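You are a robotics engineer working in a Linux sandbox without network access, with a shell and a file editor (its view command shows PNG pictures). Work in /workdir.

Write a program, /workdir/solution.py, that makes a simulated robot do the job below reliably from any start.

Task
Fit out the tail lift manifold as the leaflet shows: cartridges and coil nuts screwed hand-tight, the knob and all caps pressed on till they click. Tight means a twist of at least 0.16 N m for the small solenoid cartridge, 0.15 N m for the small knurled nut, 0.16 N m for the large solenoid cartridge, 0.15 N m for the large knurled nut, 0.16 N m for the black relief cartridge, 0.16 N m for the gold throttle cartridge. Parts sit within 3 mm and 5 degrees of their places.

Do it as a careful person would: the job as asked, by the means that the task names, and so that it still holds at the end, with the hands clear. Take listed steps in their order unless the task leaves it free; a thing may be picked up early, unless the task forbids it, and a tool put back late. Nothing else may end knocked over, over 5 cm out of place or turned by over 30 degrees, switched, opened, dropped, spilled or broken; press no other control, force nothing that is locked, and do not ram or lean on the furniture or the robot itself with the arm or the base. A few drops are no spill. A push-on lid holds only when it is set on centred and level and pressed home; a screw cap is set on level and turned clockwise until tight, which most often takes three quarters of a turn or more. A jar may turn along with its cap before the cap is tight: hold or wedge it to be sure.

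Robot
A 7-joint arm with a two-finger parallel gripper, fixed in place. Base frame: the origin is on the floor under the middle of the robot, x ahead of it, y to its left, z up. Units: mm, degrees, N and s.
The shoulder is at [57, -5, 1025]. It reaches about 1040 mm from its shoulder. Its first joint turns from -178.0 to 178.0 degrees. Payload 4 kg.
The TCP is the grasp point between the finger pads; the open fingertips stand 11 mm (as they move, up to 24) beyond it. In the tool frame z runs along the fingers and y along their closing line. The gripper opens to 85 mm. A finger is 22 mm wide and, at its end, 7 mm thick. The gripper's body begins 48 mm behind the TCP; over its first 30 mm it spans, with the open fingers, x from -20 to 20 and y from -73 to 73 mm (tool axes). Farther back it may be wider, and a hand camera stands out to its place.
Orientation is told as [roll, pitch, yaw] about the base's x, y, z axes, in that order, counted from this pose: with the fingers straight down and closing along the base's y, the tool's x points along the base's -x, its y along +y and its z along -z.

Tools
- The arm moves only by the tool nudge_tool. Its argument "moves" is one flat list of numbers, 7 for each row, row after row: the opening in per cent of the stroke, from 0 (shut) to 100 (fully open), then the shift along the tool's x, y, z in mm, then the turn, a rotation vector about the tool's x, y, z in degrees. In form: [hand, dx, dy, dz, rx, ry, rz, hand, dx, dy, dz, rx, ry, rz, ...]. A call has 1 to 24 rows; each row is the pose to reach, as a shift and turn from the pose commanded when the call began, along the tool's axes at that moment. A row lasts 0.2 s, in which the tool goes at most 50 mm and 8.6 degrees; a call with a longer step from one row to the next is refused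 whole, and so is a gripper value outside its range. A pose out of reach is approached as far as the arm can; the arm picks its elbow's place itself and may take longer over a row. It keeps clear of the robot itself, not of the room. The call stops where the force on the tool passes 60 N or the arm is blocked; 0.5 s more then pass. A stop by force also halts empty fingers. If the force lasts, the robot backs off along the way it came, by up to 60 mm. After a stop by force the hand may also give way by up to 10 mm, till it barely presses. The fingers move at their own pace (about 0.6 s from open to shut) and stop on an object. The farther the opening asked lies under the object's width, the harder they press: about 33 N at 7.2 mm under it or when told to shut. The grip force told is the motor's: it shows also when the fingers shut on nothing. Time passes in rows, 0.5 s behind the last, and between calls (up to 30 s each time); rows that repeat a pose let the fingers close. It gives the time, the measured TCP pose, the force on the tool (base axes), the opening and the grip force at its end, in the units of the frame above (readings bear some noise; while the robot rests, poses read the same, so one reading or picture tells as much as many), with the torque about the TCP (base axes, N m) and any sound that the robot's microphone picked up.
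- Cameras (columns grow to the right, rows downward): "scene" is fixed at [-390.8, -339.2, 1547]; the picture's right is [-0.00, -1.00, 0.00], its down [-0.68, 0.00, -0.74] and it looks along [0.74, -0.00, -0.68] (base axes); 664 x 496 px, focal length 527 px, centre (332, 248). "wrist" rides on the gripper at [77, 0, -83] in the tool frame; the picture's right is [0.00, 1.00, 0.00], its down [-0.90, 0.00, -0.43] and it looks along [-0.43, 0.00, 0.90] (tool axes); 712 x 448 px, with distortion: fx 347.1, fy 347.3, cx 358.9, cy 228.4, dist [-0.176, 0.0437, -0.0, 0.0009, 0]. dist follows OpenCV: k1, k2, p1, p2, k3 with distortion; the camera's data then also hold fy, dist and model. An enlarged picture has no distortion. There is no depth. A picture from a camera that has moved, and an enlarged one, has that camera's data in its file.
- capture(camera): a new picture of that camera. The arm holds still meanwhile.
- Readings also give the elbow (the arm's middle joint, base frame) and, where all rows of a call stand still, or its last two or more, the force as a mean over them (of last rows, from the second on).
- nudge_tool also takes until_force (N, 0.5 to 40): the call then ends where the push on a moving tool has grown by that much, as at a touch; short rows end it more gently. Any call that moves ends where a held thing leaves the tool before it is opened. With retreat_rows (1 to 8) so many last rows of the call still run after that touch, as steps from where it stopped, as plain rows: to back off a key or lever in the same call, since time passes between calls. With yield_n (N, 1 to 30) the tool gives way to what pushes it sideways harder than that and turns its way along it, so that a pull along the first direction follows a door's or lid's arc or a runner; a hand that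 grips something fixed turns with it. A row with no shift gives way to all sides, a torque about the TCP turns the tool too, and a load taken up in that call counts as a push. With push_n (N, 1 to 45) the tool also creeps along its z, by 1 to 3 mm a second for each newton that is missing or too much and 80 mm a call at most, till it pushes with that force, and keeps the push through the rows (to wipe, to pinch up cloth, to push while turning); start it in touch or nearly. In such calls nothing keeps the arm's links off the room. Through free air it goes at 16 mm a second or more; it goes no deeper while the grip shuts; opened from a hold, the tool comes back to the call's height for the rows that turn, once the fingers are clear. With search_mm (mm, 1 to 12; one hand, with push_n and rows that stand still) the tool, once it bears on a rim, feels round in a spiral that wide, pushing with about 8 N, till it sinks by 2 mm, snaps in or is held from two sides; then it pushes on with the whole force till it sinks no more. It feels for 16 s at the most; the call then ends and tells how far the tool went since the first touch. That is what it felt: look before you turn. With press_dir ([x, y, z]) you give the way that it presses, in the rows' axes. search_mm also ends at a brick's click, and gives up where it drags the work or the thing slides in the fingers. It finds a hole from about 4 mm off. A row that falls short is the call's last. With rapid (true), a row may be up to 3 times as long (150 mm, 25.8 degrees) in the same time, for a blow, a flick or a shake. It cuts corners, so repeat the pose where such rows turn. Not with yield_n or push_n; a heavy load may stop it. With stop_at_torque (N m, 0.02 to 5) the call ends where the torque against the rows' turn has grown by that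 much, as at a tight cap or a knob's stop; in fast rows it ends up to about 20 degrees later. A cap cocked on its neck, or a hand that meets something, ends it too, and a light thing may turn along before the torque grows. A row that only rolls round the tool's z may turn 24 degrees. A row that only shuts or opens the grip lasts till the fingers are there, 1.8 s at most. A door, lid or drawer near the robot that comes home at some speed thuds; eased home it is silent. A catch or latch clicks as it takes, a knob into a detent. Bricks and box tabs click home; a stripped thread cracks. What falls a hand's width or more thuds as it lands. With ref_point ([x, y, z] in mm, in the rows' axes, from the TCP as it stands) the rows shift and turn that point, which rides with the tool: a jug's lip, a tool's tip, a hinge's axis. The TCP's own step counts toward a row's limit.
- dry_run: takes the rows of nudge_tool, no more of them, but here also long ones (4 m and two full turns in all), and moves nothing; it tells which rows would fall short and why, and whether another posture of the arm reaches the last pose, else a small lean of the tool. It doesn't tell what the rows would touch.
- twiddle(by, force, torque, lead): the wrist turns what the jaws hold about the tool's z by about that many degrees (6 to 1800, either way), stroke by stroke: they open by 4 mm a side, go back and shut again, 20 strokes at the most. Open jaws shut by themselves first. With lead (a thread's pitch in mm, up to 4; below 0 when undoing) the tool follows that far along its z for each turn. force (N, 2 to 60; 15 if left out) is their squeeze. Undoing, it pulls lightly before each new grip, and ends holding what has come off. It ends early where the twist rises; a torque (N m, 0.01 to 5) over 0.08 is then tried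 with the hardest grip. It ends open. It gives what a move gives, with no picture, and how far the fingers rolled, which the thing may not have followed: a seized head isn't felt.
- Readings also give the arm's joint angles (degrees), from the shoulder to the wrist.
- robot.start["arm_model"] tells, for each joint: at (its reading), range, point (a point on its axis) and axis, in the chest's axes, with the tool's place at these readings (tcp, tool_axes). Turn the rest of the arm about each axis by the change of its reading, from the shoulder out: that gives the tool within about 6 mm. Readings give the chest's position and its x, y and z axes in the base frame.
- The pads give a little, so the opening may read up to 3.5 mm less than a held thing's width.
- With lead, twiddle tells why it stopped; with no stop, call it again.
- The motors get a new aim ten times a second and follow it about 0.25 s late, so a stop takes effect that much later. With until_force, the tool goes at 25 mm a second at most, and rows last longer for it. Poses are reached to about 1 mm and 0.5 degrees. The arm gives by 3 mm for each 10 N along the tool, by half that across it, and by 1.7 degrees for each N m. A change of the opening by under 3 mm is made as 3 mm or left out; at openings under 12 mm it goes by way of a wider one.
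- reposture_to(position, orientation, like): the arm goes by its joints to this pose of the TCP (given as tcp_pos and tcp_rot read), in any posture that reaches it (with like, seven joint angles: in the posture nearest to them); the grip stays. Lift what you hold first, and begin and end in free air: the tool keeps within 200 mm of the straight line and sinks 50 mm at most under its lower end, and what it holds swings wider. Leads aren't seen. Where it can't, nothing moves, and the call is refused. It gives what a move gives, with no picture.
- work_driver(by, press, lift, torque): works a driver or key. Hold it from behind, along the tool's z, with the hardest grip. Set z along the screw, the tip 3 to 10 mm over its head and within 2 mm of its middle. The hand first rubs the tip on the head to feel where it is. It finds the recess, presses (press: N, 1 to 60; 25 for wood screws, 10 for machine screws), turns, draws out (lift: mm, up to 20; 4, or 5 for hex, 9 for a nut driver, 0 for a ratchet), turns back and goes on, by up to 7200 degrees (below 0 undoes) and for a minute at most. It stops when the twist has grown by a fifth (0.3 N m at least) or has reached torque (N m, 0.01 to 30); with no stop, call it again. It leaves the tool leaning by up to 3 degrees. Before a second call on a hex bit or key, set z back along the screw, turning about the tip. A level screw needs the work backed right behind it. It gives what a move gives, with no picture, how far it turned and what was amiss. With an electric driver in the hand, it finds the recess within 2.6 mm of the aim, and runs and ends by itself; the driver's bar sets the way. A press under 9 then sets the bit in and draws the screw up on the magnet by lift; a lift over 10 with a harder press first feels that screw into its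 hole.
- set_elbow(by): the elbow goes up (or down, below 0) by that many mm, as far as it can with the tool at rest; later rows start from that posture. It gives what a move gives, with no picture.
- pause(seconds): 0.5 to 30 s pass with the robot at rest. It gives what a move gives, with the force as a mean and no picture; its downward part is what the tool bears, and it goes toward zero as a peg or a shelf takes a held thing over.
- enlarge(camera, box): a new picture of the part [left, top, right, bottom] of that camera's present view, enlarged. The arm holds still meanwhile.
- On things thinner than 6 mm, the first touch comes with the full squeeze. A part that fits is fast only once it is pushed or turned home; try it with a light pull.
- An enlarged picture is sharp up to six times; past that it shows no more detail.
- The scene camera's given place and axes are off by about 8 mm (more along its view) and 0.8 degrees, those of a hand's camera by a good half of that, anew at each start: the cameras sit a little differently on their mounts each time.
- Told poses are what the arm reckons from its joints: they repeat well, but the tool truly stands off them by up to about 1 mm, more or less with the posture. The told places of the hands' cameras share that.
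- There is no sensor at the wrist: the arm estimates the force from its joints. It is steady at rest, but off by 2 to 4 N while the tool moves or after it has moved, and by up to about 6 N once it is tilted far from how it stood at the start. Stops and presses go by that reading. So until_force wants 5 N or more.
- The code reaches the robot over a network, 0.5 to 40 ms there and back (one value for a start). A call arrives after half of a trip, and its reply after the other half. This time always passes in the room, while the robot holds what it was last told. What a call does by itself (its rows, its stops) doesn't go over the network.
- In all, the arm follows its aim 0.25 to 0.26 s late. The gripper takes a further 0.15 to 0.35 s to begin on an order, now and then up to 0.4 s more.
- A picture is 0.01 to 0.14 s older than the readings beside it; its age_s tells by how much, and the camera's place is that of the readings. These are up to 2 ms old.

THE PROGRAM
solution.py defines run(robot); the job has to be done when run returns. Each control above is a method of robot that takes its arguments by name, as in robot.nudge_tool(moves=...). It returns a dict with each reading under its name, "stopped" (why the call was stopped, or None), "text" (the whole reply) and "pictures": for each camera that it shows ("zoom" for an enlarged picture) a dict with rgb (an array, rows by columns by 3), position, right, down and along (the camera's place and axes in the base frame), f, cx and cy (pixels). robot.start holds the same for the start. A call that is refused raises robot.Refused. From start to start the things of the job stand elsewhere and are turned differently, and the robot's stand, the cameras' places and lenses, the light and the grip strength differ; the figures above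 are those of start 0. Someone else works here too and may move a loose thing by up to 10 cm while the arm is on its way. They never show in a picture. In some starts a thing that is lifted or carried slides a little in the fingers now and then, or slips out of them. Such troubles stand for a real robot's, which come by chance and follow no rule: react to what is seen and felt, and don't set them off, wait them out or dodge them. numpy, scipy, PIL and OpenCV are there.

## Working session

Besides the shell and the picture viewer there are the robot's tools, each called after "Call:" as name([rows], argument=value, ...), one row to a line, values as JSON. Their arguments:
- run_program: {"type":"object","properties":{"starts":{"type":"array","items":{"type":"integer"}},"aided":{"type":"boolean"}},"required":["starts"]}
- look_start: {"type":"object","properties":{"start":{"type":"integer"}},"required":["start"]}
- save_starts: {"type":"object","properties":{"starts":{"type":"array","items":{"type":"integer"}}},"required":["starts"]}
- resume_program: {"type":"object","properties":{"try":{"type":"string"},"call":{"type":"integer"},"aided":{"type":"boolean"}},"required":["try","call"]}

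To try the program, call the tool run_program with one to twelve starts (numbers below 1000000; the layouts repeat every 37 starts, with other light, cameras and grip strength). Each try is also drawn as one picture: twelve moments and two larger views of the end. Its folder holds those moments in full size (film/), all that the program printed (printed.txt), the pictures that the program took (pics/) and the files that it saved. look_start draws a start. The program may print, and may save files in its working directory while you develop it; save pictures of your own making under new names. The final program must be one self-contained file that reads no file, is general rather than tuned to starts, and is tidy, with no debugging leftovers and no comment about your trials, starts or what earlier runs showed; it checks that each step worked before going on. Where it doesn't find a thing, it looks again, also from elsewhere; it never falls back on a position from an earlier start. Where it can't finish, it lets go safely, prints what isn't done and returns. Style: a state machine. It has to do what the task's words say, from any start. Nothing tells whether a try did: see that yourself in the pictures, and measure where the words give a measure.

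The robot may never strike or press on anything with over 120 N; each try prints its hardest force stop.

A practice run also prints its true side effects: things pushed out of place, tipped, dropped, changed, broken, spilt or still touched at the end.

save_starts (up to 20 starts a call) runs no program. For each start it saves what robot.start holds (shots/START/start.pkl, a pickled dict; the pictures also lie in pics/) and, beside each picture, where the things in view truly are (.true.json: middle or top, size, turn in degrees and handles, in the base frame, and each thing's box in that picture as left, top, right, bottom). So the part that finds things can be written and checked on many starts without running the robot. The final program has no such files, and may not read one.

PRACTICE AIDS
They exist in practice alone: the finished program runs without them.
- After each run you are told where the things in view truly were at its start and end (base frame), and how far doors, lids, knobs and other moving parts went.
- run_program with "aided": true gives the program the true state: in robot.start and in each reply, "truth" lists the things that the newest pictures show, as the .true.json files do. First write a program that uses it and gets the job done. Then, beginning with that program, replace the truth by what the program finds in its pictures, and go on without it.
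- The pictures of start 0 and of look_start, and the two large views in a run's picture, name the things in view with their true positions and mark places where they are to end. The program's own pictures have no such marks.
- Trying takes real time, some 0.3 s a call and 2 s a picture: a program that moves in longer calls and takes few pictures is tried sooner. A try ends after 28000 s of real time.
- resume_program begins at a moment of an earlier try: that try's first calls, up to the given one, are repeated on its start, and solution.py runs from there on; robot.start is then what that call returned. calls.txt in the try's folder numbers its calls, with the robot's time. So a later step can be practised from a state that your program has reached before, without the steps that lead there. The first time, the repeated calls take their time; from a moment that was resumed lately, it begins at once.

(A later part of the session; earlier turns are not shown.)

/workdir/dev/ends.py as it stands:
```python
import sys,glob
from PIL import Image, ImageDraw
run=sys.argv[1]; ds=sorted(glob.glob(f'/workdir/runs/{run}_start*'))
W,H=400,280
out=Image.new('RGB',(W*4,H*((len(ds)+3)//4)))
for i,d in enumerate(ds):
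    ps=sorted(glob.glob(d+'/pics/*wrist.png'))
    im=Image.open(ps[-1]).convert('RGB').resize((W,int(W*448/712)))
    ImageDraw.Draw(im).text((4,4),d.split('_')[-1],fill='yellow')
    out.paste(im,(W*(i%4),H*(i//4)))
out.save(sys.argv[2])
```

Call:
run_program(starts=[1049,1050,1051,1052,1053,1054,1055,2003,2011,2025])

```text
start 1049: the program ran to its end; ended at 1910 s after 829 calls; force stops 0; side effects: none; picture: runs/035_start1049/film.png
truly, at the start (base frame, mm): small coil spacer middle [674.0, 57.0, 744.0], turned 42.0 degrees; small valve coil middle [561.0, -189.0, 760.0], turned 132.0 degrees; large coil spacer middle [599.0, 21.0, 744.0], turned 176.0 degrees; large valve coil middle [809.0, -74.0, 765.0], turned -59.0 degrees; small solenoid cartridge middle [719.0, 63.0, 753.0], turned 48.0 degrees; small knurled nut middle [504.0, -71.0, 747.0], turned 173.0 degrees; large solenoid cartridge middle [380.0, -200.0, 758.0], turned -46.0 degrees; large knurled nut middle [632.0, -263.0, 747.0], turned -69.0 degrees; black relief cartridge middle [518.0, -236.0, 790.0], turned 149.0 degrees; gold throttle cartridge middle [336.0, -315.0, 753.0], turned -12.0 degrees; orange tamper cap middle [229.0, -558.0, 752.0], turned -33.0 degrees; green throttle knob middle [274.0, -265.0, 749.0], turned -118.0 degrees; red port cap middle [245.0, -485.0, 748.0], turned -9.0 degrees; yellow port cap middle [218.0, -442.0, 748.0], turned 133.0 degrees; yellow port cap middle [146.0, -384.0, 748.0], turned -52.0 degrees; black port cap middle [216.0, -319.0, 748.0], turned 53.0 degrees
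truly, at the end (base frame, mm): small valve coil middle [514.0, -322.0, 851.0], turned -134.0 degrees; large valve coil middle [464.0, -372.0, 856.0], turned -137.0 degrees; small solenoid cartridge middle [510.0, -319.0, 828.0], turned -42.0 degrees; small knurled nut middle [510.0, -319.0, 878.0], turned 144.0 degrees; large solenoid cartridge middle [460.0, -369.0, 833.0], turned 149.0 degrees; large knurled nut middle [460.0, -369.0, 888.0], turned -86.0 degrees; black relief cartridge middle [411.0, -418.0, 814.0], turned 61.0 degrees; gold throttle cartridge middle [361.0, -467.0, 807.0], turned 76.0 degrees; orange tamper cap middle [411.0, -418.0, 842.0], turned -136.0 degrees; green throttle knob middle [361.0, -467.0, 838.0], turned -133.0 degrees; red port cap middle [478.0, -266.0, 825.0], turned 111.0 degrees; yellow port cap middle [421.0, -323.0, 825.0], turned 179.0 degrees; yellow port cap middle [365.0, -379.0, 825.0], turned -69.0 degrees; black port cap middle [393.0, -351.0, 825.0], turned 23.0 degrees; yellow port cap middle [336.0, -407.0, 825.0], turned -65.0 degrees; yellow port cap middle [450.0, -294.0, 825.0], turned -84.0 degrees
blue port cap at T: the blue port cap has slipped out of the fingers

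start 1050: the program ran to its end; ended at 1900 s after 853 calls; force stops 0; side effects: none; picture: runs/035_start1050/film.png
truly, at the start (base frame, mm): small coil spacer middle [291.0, -269.0, 744.0], turned 77.0 degrees; small valve coil middle [668.0, -281.0, 760.0], turned 163.0 degrees; large coil spacer middle [340.0, -318.0, 744.0], turned -172.0 degrees; large valve coil middle [412.0, -221.0, 765.0], turned -19.0 degrees; small solenoid cartridge middle [703.0, -110.0, 753.0], turned 32.0 degrees; small knurled nut middle [260.0, -206.0, 747.0], turned 106.0 degrees; large solenoid cartridge middle [543.0, -364.0, 758.0], turned 143.0 degrees; large knurled nut middle [392.0, -135.0, 747.0], turned -39.0 degrees; black relief cartridge middle [441.0, -485.0, 756.0], turned 95.0 degrees; gold throttle cartridge middle [236.0, -336.0, 753.0], turned -60.0 degrees; orange tamper cap middle [88.0, -424.0, 752.0], turned 88.0 degrees; green throttle knob middle [113.0, -660.0, 749.0], turned 60.0 degrees; red port cap middle [91.0, -503.0, 748.0], turned 144.0 degrees; yellow port cap middle [100.0, -604.0, 748.0], turned -76.0 degrees; yellow port cap middle [213.0, -444.0, 748.0], turned -53.0 degrees; black port cap middle [175.0, -627.0, 748.0], turned 60.0 degrees
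truly, at the end (base frame, mm): small valve coil middle [443.0, -393.0, 851.0], turned -134.0 degrees; large valve coil middle [393.0, -444.0, 856.0], turned -138.0 degrees; small solenoid cartridge middle [439.0, -390.0, 828.0], turned -44.0 degrees; small knurled nut middle [439.0, -390.0, 878.0], turned 95.0 degrees; large solenoid cartridge middle [390.0, -439.0, 833.0], turned 45.0 degrees; large knurled nut middle [390.0, -439.0, 888.0], turned -99.0 degrees; black relief cartridge middle [340.0, -489.0, 814.0], turned -44.0 degrees; gold throttle cartridge middle [291.0, -538.0, 807.0], turned 45.0 degrees; orange tamper cap middle [340.0, -489.0, 842.0], turned 167.0 degrees; green throttle knob middle [291.0, -538.0, 838.0], turned 90.0 degrees; red port cap middle [407.0, -337.0, 825.0], turned -125.0 degrees; yellow port cap middle [351.0, -393.0, 825.0], turned -75.0 degrees; yellow port cap middle [379.0, -365.0, 825.0], turned -115.0 degrees; black port cap middle [322.0, -422.0, 825.0], turned 45.0 degrees; yellow port cap middle [294.0, -450.0, 825.0], turned 147.0 degrees; yellow port cap middle [266.0, -478.0, 825.0], turned 13.0 degrees
small solenoid cartridge at SV1: the small solenoid cartridge was put down as it hung in the fingers
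small coil spacer at SV1: the small coil spacer has slipped out of the fingers
large valve coil at SV2: the large valve coil has slipped out of the fingers

start 1051: the program ran to its end; ended at 1925 s after 868 calls; force stops 0; side effects: none; picture: runs/035_start1051/film.png
truly, at the start (base frame, mm): small coil spacer middle [572.0, -199.0, 744.0], turned -107.0 degrees; small valve coil middle [458.0, -174.0, 760.0], turned -148.0 degrees; large coil spacer middle [638.0, -164.0, 744.0], turned -67.0 degrees; large valve coil middle [691.0, -313.0, 765.0], turned -83.0 degrees; small solenoid cartridge middle [523.0, -141.0, 753.0], turned -45.0 degrees; small knurled nut middle [589.0, -457.0, 747.0], turned -67.0 degrees; large solenoid cartridge middle [687.0, -81.0, 758.0], turned 90.0 degrees; large knurled nut middle [637.0, 73.0, 747.0], turned 4.0 degrees; black relief cartridge middle [817.0, -235.0, 757.0], turned 135.0 degrees; gold throttle cartridge middle [387.0, -222.0, 753.0], turned 33.0 degrees; orange tamper cap middle [318.0, -709.0, 752.0], turned -46.0 degrees; green throttle knob middle [249.0, -523.0, 749.0], turned -112.0 degrees; red port cap middle [286.0, -602.0, 748.0], turned -129.0 degrees; yellow port cap middle [139.0, -563.0, 748.0], turned 173.0 degrees; yellow port cap middle [80.0, -514.0, 748.0], turned 71.0 degrees; black port cap middle [350.0, -375.0, 748.0], turned -162.0 degrees
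truly, at the end (base frame, mm): small valve coil middle [549.0, -358.0, 851.0], turned -135.0 degrees; large valve coil middle [499.0, -407.0, 856.0], turned -135.0 degrees; small solenoid cartridge middle [545.0, -354.0, 828.0], turned 30.0 degrees; small knurled nut middle [545.0, -354.0, 878.0], turned -67.0 degrees; large solenoid cartridge middle [496.0, -404.0, 833.0], turned 61.0 degrees; large knurled nut middle [496.0, -404.0, 888.0], turned -58.0 degrees; black relief cartridge middle [446.0, -453.0, 814.0], turned 179.0 degrees; gold throttle cartridge middle [397.0, -503.0, 807.0], turned 45.0 degrees; orange tamper cap middle [446.0, -453.0, 842.0], turned -173.0 degrees; green throttle knob middle [397.0, -503.0, 838.0], turned -97.0 degrees; red port cap middle [513.0, -301.0, 825.0], turned -55.0 degrees; yellow port cap middle [400.0, -414.0, 825.0], turned 159.0 degrees; yellow port cap middle [372.0, -443.0, 825.0], turned 56.0 degrees; black port cap middle [429.0, -386.0, 825.0], turned 154.0 degrees; yellow port cap middle [457.0, -358.0, 825.0], turned -18.0 degrees; yellow port cap middle [485.0, -330.0, 825.0], turned 23.0 degrees
yellow port cap at A1: the yellow port cap is not between the fingers

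start 1052: the program ran to its end; ended at 1830 s after 774 calls; force stops 0; side effects: none; picture: runs/035_start1052/film.png
truly, at the start (base frame, mm): small coil spacer middle [243.0, -217.0, 744.0], turned -50.0 degrees; small valve coil middle [754.0, -173.0, 760.0], turned -132.0 degrees; large coil spacer middle [668.0, -6.0, 744.0], turned 58.0 degrees; large valve coil middle [727.0, -292.0, 765.0], turned 155.0 degrees; small solenoid cartridge middle [609.0, 132.0, 753.0], turned 141.0 degrees; small knurled nut middle [378.0, -77.0, 747.0], turned -60.0 degrees; large solenoid cartridge middle [523.0, -47.0, 758.0], turned 162.0 degrees; large knurled nut middle [320.0, -229.0, 747.0], turned -176.0 degrees; black relief cartridge middle [682.0, 56.0, 757.0], turned -133.0 degrees; gold throttle cartridge middle [774.0, 5.0, 753.0], turned -155.0 degrees; orange tamper cap middle [186.0, -490.0, 752.0], turned -113.0 degrees; green throttle knob middle [210.0, -647.0, 749.0], turned 32.0 degrees; red port cap middle [86.0, -592.0, 748.0], turned -108.0 degrees; yellow port cap middle [134.0, -389.0, 748.0], turned 102.0 degrees; yellow port cap middle [263.0, -295.0, 748.0], turned -39.0 degrees; black port cap middle [233.0, -268.0, 748.0], turned 171.0 degrees
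truly, at the end (base frame, mm): small valve coil middle [478.0, -288.0, 851.0], turned -135.0 degrees; large valve coil middle [429.0, -336.0, 856.0], turned -135.0 degrees; small solenoid cartridge middle [474.0, -284.0, 828.0], turned -45.0 degrees; small knurled nut middle [474.0, -284.0, 878.0], turned -86.0 degrees; large solenoid cartridge middle [425.0, -333.0, 833.0], turned 150.0 degrees; large knurled nut middle [425.0, -333.0, 888.0], turned 167.0 degrees; black relief cartridge middle [375.0, -383.0, 814.0], turned -59.0 degrees; gold throttle cartridge middle [326.0, -432.0, 807.0], turned -45.0 degrees; orange tamper cap middle [375.0, -383.0, 842.0], turned -136.0 degrees; green throttle knob middle [326.0, -432.0, 838.0], turned 46.0 degrees; red port cap middle [443.0, -231.0, 825.0], turned -19.0 degrees; yellow port cap middle [386.0, -287.0, 825.0], turned 177.0 degrees; yellow port cap middle [414.0, -259.0, 825.0], turned 35.0 degrees; black port cap middle [358.0, -315.0, 825.0], turned 142.0 degrees; yellow port cap middle [330.0, -344.0, 825.0], turned -71.0 degrees; yellow port cap middle [301.0, -372.0, 825.0], turned -64.0 degrees
gold throttle cartridge at FC: the gold throttle cartridge has slipped out of the fingers

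start 1053: the program ran to its end; ended at 1969 s after 901 calls; force stops 0; side effects: none; picture: runs/035_start1053/film.png
truly, at the start (base frame, mm): small coil spacer middle [431.0, 355.0, 744.0], turned 7.0 degrees; small valve coil middle [453.0, 468.0, 760.0], turned -20.0 degrees; large coil spacer middle [710.0, 276.0, 744.0], turned -101.0 degrees; large valve coil middle [380.0, 259.0, 765.0], turned 113.0 degrees; small solenoid cartridge middle [668.0, 160.0, 753.0], turned 138.0 degrees; small knurled nut middle [350.0, 168.0, 747.0], turned -62.0 degrees; large solenoid cartridge middle [625.0, 409.0, 758.0], turned -177.0 degrees; large knurled nut middle [451.0, 171.0, 747.0], turned 58.0 degrees; black relief cartridge middle [743.0, 452.0, 757.0], turned -156.0 degrees; gold throttle cartridge middle [525.0, 285.0, 753.0], turned 142.0 degrees; orange tamper cap middle [362.0, -238.0, 752.0], turned 145.0 degrees; green throttle knob middle [435.0, -157.0, 749.0], turned 173.0 degrees; red port cap middle [487.0, -119.0, 748.0], turned 31.0 degrees; yellow port cap middle [412.0, -87.0, 748.0], turned -19.0 degrees; yellow port cap middle [650.0, 77.0, 748.0], turned 97.0 degrees; black port cap middle [360.0, 107.0, 748.0], turned -42.0 degrees
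truly, at the end (base frame, mm): small valve coil middle [591.0, 185.0, 851.0], turned -92.0 degrees; large valve coil middle [591.0, 115.0, 856.0], turned -90.0 degrees; small solenoid cartridge middle [586.0, 185.0, 828.0], turned -164.0 degrees; small knurled nut middle [586.0, 185.0, 878.0], turned -94.0 degrees; large solenoid cartridge middle [586.0, 115.0, 833.0], turned -167.0 degrees; large knurled nut middle [586.0, 115.0, 888.0], turned 37.0 degrees; black relief cartridge middle [586.0, 45.0, 814.0], turned -145.0 degrees; gold throttle cartridge middle [586.0, -25.0, 807.0], turned 120.0 degrees; orange tamper cap middle [586.0, 45.0, 842.0], turned -128.0 degrees; green throttle knob middle [586.0, -25.0, 838.0], turned -158.0 degrees; red port cap middle [526.0, 200.0, 825.0], turned 46.0 degrees; yellow port cap middle [526.0, 120.0, 825.0], turned 41.0 degrees; yellow port cap middle [526.0, 160.0, 825.0], turned 158.0 degrees; black port cap middle [526.0, 80.0, 825.0], turned -13.0 degrees; yellow port cap middle [526.0, 40.0, 825.0], turned -19.0 degrees; yellow port cap middle [526.0, 0.0, 825.0], turned -7.0 degrees
gold throttle cartridge at FC: the gold throttle cartridge has slipped out of the fingers
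orange tamper cap at RV: the orange tamper cap has slipped out of the fingers

start 1054: the program ran to its end; ended at 1964 s after 866 calls; force stops 0; side effects: none; picture: runs/035_start1054/film.png
truly, at the start (base frame, mm): small coil spacer middle [459.0, 28.0, 744.0], turned 170.0 degrees; small valve coil middle [549.0, 59.0, 760.0], turned 62.0 degrees; large coil spacer middle [670.0, -173.0, 744.0], turned -142.0 degrees; large valve coil middle [450.0, -100.0, 765.0], turned 9.0 degrees; small solenoid cartridge middle [810.0, -232.0, 753.0], turned 22.0 degrees; small knurled nut middle [299.0, -183.0, 747.0], turned -60.0 degrees; large solenoid cartridge middle [615.0, 138.0, 758.0], turned -7.0 degrees; large knurled nut middle [361.0, -124.0, 747.0], turned 11.0 degrees; black relief cartridge middle [631.0, -23.0, 757.0], turned 132.0 degrees; gold throttle cartridge middle [321.0, -265.0, 753.0], turned 157.0 degrees; orange tamper cap middle [149.0, -311.0, 752.0], turned 48.0 degrees; green throttle knob middle [46.0, -413.0, 749.0], turned -101.0 degrees; red port cap middle [156.0, -397.0, 748.0], turned 137.0 degrees; yellow port cap middle [65.0, -636.0, 748.0], turned 2.0 degrees; yellow port cap middle [333.0, -509.0, 748.0], turned 145.0 degrees; black port cap middle [22.0, -530.0, 748.0], turned -130.0 degrees
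truly, at the end (base frame, mm): small valve coil middle [514.0, -252.0, 851.0], turned -137.0 degrees; large valve coil middle [464.0, -302.0, 856.0], turned -134.0 degrees; small solenoid cartridge middle [510.0, -248.0, 828.0], turned 165.0 degrees; small knurled nut middle [510.0, -248.0, 878.0], turned -74.0 degrees; large solenoid cartridge middle [460.0, -298.0, 833.0], turned 152.0 degrees; large knurled nut middle [460.0, -298.0, 888.0], turned -18.0 degrees; black relief cartridge middle [411.0, -347.0, 814.0], turned -17.0 degrees; gold throttle cartridge middle [361.0, -397.0, 807.0], turned -165.0 degrees; orange tamper cap middle [411.0, -347.0, 842.0], turned -132.0 degrees; green throttle knob middle [361.0, -397.0, 838.0], turned -73.0 degrees; red port cap middle [478.0, -195.0, 825.0], turned -158.0 degrees; yellow port cap middle [337.0, -337.0, 825.0], turned 2.0 degrees; yellow port cap middle [450.0, -224.0, 825.0], turned -141.0 degrees; black port cap middle [393.0, -280.0, 825.0], turned -40.0 degrees; yellow port cap middle [421.0, -252.0, 825.0], turned -159.0 degrees; yellow port cap middle [365.0, -308.0, 825.0], turned 124.0 degrees
red port cap at P: the part is not to be made out in the fingers
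red port cap at P: the red port cap was put down as it hung in the fingers
small solenoid cartridge at SV1: the small solenoid cartridge has slipped out of the fingers

start 1055: the program ran to its end; ended at 1837 s after 800 calls; force stops 0; side effects: none; picture: runs/035_start1055/film.png
truly, at the start (base frame, mm): small coil spacer middle [458.0, 143.0, 744.0], turned 179.0 degrees; small valve coil middle [523.0, 400.0, 760.0], turned -86.0 degrees; large coil spacer middle [771.0, 441.0, 744.0], turned -21.0 degrees; large valve coil middle [472.0, 234.0, 765.0], turned 47.0 degrees; small solenoid cartridge middle [536.0, 339.0, 753.0], turned 42.0 degrees; small knurled nut middle [495.0, 494.0, 747.0], turned -100.0 degrees; large solenoid cartridge middle [375.0, 432.0, 758.0], turned 23.0 degrees; large knurled nut middle [422.0, 342.0, 747.0], turned 84.0 degrees; black relief cartridge middle [543.0, 574.0, 757.0], turned -37.0 degrees; gold throttle cartridge middle [442.0, 582.0, 753.0], turned -52.0 degrees; orange tamper cap middle [506.0, -339.0, 752.0], turned 60.0 degrees; green throttle knob middle [438.0, 27.0, 749.0], turned 174.0 degrees; red port cap middle [512.0, -28.0, 748.0], turned 164.0 degrees; yellow port cap middle [619.0, -125.0, 748.0], turned -38.0 degrees; yellow port cap middle [669.0, -128.0, 748.0], turned -49.0 degrees; black port cap middle [491.0, -216.0, 748.0], turned -174.0 degrees
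truly, at the end (base frame, mm): small valve coil middle [642.0, 186.0, 851.0], turned -89.0 degrees; large valve coil middle [642.0, 115.0, 856.0], turned -90.0 degrees; small solenoid cartridge middle [636.0, 185.0, 828.0], turned 60.0 degrees; small knurled nut middle [636.0, 185.0, 878.0], turned -144.0 degrees; large solenoid cartridge middle [636.0, 115.0, 833.0], turned -165.0 degrees; large knurled nut middle [636.0, 115.0, 888.0], turned 41.0 degrees; black relief cartridge middle [636.0, 45.0, 814.0], turned -15.0 degrees; gold throttle cartridge middle [636.0, -25.0, 807.0], turned -164.0 degrees; orange tamper cap middle [636.0, 45.0, 842.0], turned -132.0 degrees; green throttle knob middle [636.0, -25.0, 838.0], turned 174.0 degrees; red port cap middle [576.0, 200.0, 825.0], turned -151.0 degrees; yellow port cap middle [576.0, 120.0, 825.0], turned 67.0 degrees; yellow port cap middle [576.0, 40.0, 825.0], turned 41.0 degrees; black port cap middle [576.0, 80.0, 825.0], turned -100.0 degrees; yellow port cap middle [576.0, 160.0, 825.0], turned 80.0 degrees; yellow port cap middle [576.0, 0.0, 825.0], turned -6.0 degrees
blue port cap at T: the blue port cap is not between the fingers

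start 2003: the program ran to its end; ended at 2180 s after 976 calls; force stops 0; side effects: none; picture: runs/035_start2003/film.png
truly, at the start (base frame, mm): small coil spacer middle [293.0, -395.0, 744.0], turned 170.0 degrees; small valve coil middle [616.0, -112.0, 760.0], turned -75.0 degrees; large coil spacer middle [318.0, -343.0, 744.0], turned -51.0 degrees; large valve coil middle [554.0, -449.0, 765.0], turned -159.0 degrees; small solenoid cartridge middle [722.0, -438.0, 753.0], turned -145.0 degrees; small knurled nut middle [718.0, -147.0, 747.0], turned -179.0 degrees; large solenoid cartridge middle [483.0, -303.0, 758.0], turned -69.0 degrees; large knurled nut middle [184.0, -413.0, 747.0], turned 72.0 degrees; black relief cartridge middle [518.0, -161.0, 757.0], turned 23.0 degrees; orange tamper cap middle [92.0, -729.0, 752.0], turned 108.0 degrees; green throttle knob middle [164.0, -597.0, 749.0], turned -164.0 degrees; red port cap middle [194.0, -649.0, 748.0], turned -2.0 degrees; yellow port cap middle [264.0, -680.0, 748.0], turned 174.0 degrees; yellow port cap middle [163.0, -724.0, 748.0], turned -90.0 degrees; black port cap middle [190.0, -806.0, 748.0], turned 68.0 degrees; yellow port cap middle [98.0, -556.0, 748.0], turned 98.0 degrees
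truly, at the end (base frame, mm): small valve coil middle [478.0, -429.0, 851.0], turned -134.0 degrees; large valve coil middle [429.0, -478.0, 856.0], turned -135.0 degrees; small solenoid cartridge middle [474.0, -425.0, 828.0], turned -45.0 degrees; small knurled nut middle [474.0, -425.0, 878.0], turned 136.0 degrees; large solenoid cartridge middle [425.0, -474.0, 833.0], turned 45.0 degrees; large knurled nut middle [425.0, -474.0, 888.0], turned 74.0 degrees; black relief cartridge middle [375.0, -524.0, 814.0], turned 45.0 degrees; gold throttle cartridge middle [326.0, -573.0, 807.0], turned 30.0 degrees; orange tamper cap middle [375.0, -524.0, 842.0], turned 166.0 degrees; green throttle knob middle [326.0, -573.0, 838.0], turned -145.0 degrees; red port cap middle [443.0, -372.0, 825.0], turned 73.0 degrees; yellow port cap middle [414.0, -400.0, 825.0], turned 144.0 degrees; yellow port cap middle [330.0, -485.0, 825.0], turned -106.0 degrees; black port cap middle [358.0, -457.0, 825.0], turned 40.0 degrees; yellow port cap middle [386.0, -429.0, 825.0], turned 98.0 degrees; yellow port cap middle [301.0, -513.0, 825.0], turned -148.0 degrees
large valve coil at SV2: the large valve coil has slipped out of the fingers

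start 2011: the program ran to its end; ended at 1922 s after 834 calls; force stops 0; side effects: none; picture: runs/035_start2011/film.png
truly, at the start (base frame, mm): small coil spacer middle [674.0, 57.0, 744.0], turned 42.0 degrees; small valve coil middle [561.0, -189.0, 760.0], turned 132.0 degrees; large coil spacer middle [599.0, 21.0, 744.0], turned 176.0 degrees; large valve coil middle [809.0, -74.0, 765.0], turned -59.0 degrees; small solenoid cartridge middle [719.0, 63.0, 753.0], turned 48.0 degrees; small knurled nut middle [504.0, -71.0, 747.0], turned 173.0 degrees; large solenoid cartridge middle [380.0, -200.0, 758.0], turned -46.0 degrees; large knurled nut middle [632.0, -263.0, 747.0], turned -69.0 degrees; black relief cartridge middle [518.0, -236.0, 790.0], turned 149.0 degrees; gold throttle cartridge middle [336.0, -315.0, 753.0], turned -12.0 degrees; orange tamper cap middle [229.0, -558.0, 752.0], turned -33.0 degrees; green throttle knob middle [274.0, -265.0, 749.0], turned -118.0 degrees; red port cap middle [245.0, -485.0, 748.0], turned -9.0 degrees; yellow port cap middle [218.0, -442.0, 748.0], turned 133.0 degrees; yellow port cap middle [146.0, -384.0, 748.0], turned -52.0 degrees; black port cap middle [216.0, -319.0, 748.0], turned 53.0 degrees
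truly, at the end (base frame, mm): small valve coil middle [513.0, -323.0, 851.0], turned -136.0 degrees; large valve coil middle [465.0, -372.0, 856.0], turned -134.0 degrees; small solenoid cartridge middle [510.0, -319.0, 828.0], turned -46.0 degrees; small knurled nut middle [510.0, -319.0, 878.0], turned 149.0 degrees; large solenoid cartridge middle [460.0, -369.0, 833.0], turned 150.0 degrees; large knurled nut middle [460.0, -369.0, 888.0], turned -96.0 degrees; black relief cartridge middle [411.0, -418.0, 814.0], turned 66.0 degrees; gold throttle cartridge middle [361.0, -467.0, 807.0], turned -37.0 degrees; orange tamper cap middle [411.0, -418.0, 842.0], turned -133.0 degrees; green throttle knob middle [361.0, -467.0, 838.0], turned -133.0 degrees; red port cap middle [478.0, -266.0, 825.0], turned 111.0 degrees; yellow port cap middle [365.0, -379.0, 825.0], turned 46.0 degrees; yellow port cap middle [336.0, -407.0, 825.0], turned -67.0 degrees; black port cap middle [393.0, -351.0, 825.0], turned 23.0 degrees; yellow port cap middle [421.0, -323.0, 825.0], turned 26.0 degrees; yellow port cap middle [450.0, -294.0, 825.0], turned -85.0 degrees
yellow port cap at B1: the yellow port cap is no longer there
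gold throttle cartridge at FC: the gold throttle cartridge has slipped out of the fingers
small solenoid cartridge at SV1: the small solenoid cartridge is not what lies there

start 2025: the program ran to its end; ended at 2016 s after 924 calls; force stops 0; side effects: none; picture: runs/035_start2025/film.png
truly, at the start (base frame, mm): small coil spacer middle [450.0, -162.0, 744.0], turned -132.0 degrees; small valve coil middle [791.0, -134.0, 760.0], turned 70.0 degrees; large coil spacer middle [611.0, -326.0, 744.0], turned 89.0 degrees; large valve coil middle [583.0, -117.0, 765.0], turned 116.0 degrees; small solenoid cartridge middle [687.0, -275.0, 753.0], turned 171.0 degrees; small knurled nut middle [237.0, -407.0, 747.0], turned -120.0 degrees; large solenoid cartridge middle [362.0, -212.0, 758.0], turned -102.0 degrees; large knurled nut middle [489.0, -505.0, 747.0], turned -17.0 degrees; black relief cartridge middle [329.0, -379.0, 757.0], turned 96.0 degrees; gold throttle cartridge middle [504.0, -239.0, 753.0], turned 75.0 degrees; orange tamper cap middle [318.0, -276.0, 752.0], turned 160.0 degrees; green throttle knob middle [291.0, -829.0, 749.0], turned -84.0 degrees; red port cap middle [195.0, -368.0, 748.0], turned 108.0 degrees; yellow port cap middle [363.0, -641.0, 748.0], turned -110.0 degrees; yellow port cap middle [126.0, -445.0, 748.0], turned -147.0 degrees; black port cap middle [288.0, -667.0, 748.0], turned 170.0 degrees
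truly, at the end (base frame, mm): small valve coil middle [514.0, -394.0, 851.0], turned -135.0 degrees; large valve coil middle [464.0, -443.0, 856.0], turned -136.0 degrees; small solenoid cartridge middle [510.0, -390.0, 828.0], turned -44.0 degrees; small knurled nut middle [510.0, -390.0, 878.0], turned -121.0 degrees; large solenoid cartridge middle [460.0, -439.0, 833.0], turned 149.0 degrees; large knurled nut middle [460.0, -439.0, 888.0], turned -42.0 degrees; black relief cartridge middle [411.0, -489.0, 814.0], turned 119.0 degrees; gold throttle cartridge middle [361.0, -538.0, 807.0], turned 44.0 degrees; orange tamper cap middle [411.0, -489.0, 842.0], turned -129.0 degrees; green throttle knob middle [361.0, -538.0, 838.0], turned -127.0 degrees; red port cap middle [478.0, -337.0, 825.0], turned 165.0 degrees; yellow port cap middle [421.0, -393.0, 825.0], turned -51.0 degrees; yellow port cap middle [365.0, -450.0, 825.0], turned -162.0 degrees; black port cap middle [393.0, -422.0, 825.0], turned 155.0 degrees; yellow port cap middle [336.0, -478.0, 825.0], turned 8.0 degrees; yellow port cap middle [450.0, -365.0, 825.0], turned 116.0 degrees
red port cap at P: the red port cap is not between the fingers
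orange tamper cap at RV: the orange tamper cap has slipped out of the fingers
green throttle knob at FC: the green throttle knob has slipped out of the fingers
```

```bash
cd /workdir && python dev/ends.py 035 tmp/ends035.png; grep -l -E 'Not done|may not sit' runs/03[25]_start*/printed.txt; echo "slips per start:"; for d in runs/03[25]_start*; do echo -n "$(basename $d):$(grep -c 'slipped out' $d/printed.txt) "; done; echo; md5sum solution.py runs/035_start1049/solution.py runs/032_start1019/solution.py
```

```text
slips per start:
032_start1019:0 032_start1020:1 032_start1021:2 032_start1022:2 032_start1023:0 032_start1024:0 032_start1025:0 032_start1026:1 032_start1027:0 032_start1028:0 035_start1049:1 035_start1050:2 035_start1051:0 035_start1052:1 035_start1053:2 035_start1054:1 035_start1055:0 035_start2003:1 035_start2011:1 035_start2025:2 
1aea6989883704dcd32d3f9997d8ae9b  solution.py
1aea6989883704dcd32d3f9997d8ae9b  runs/035_start1049/solution.py
1aea6989883704dcd32d3f9997d8ae9b  runs/032_start1019/solution.py
```

View /workdir/tmp/ends035.png

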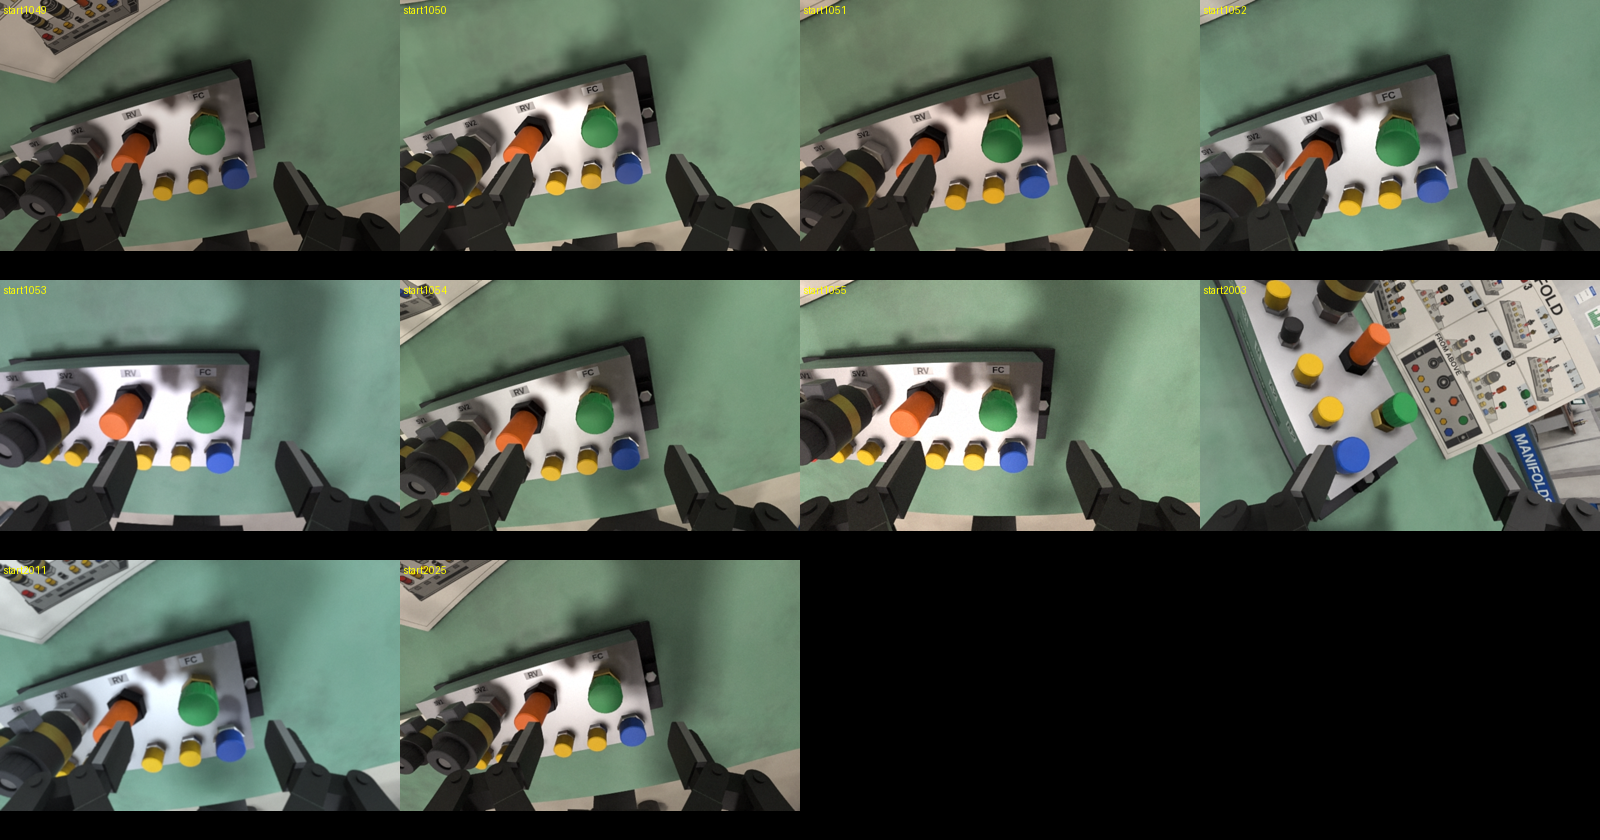

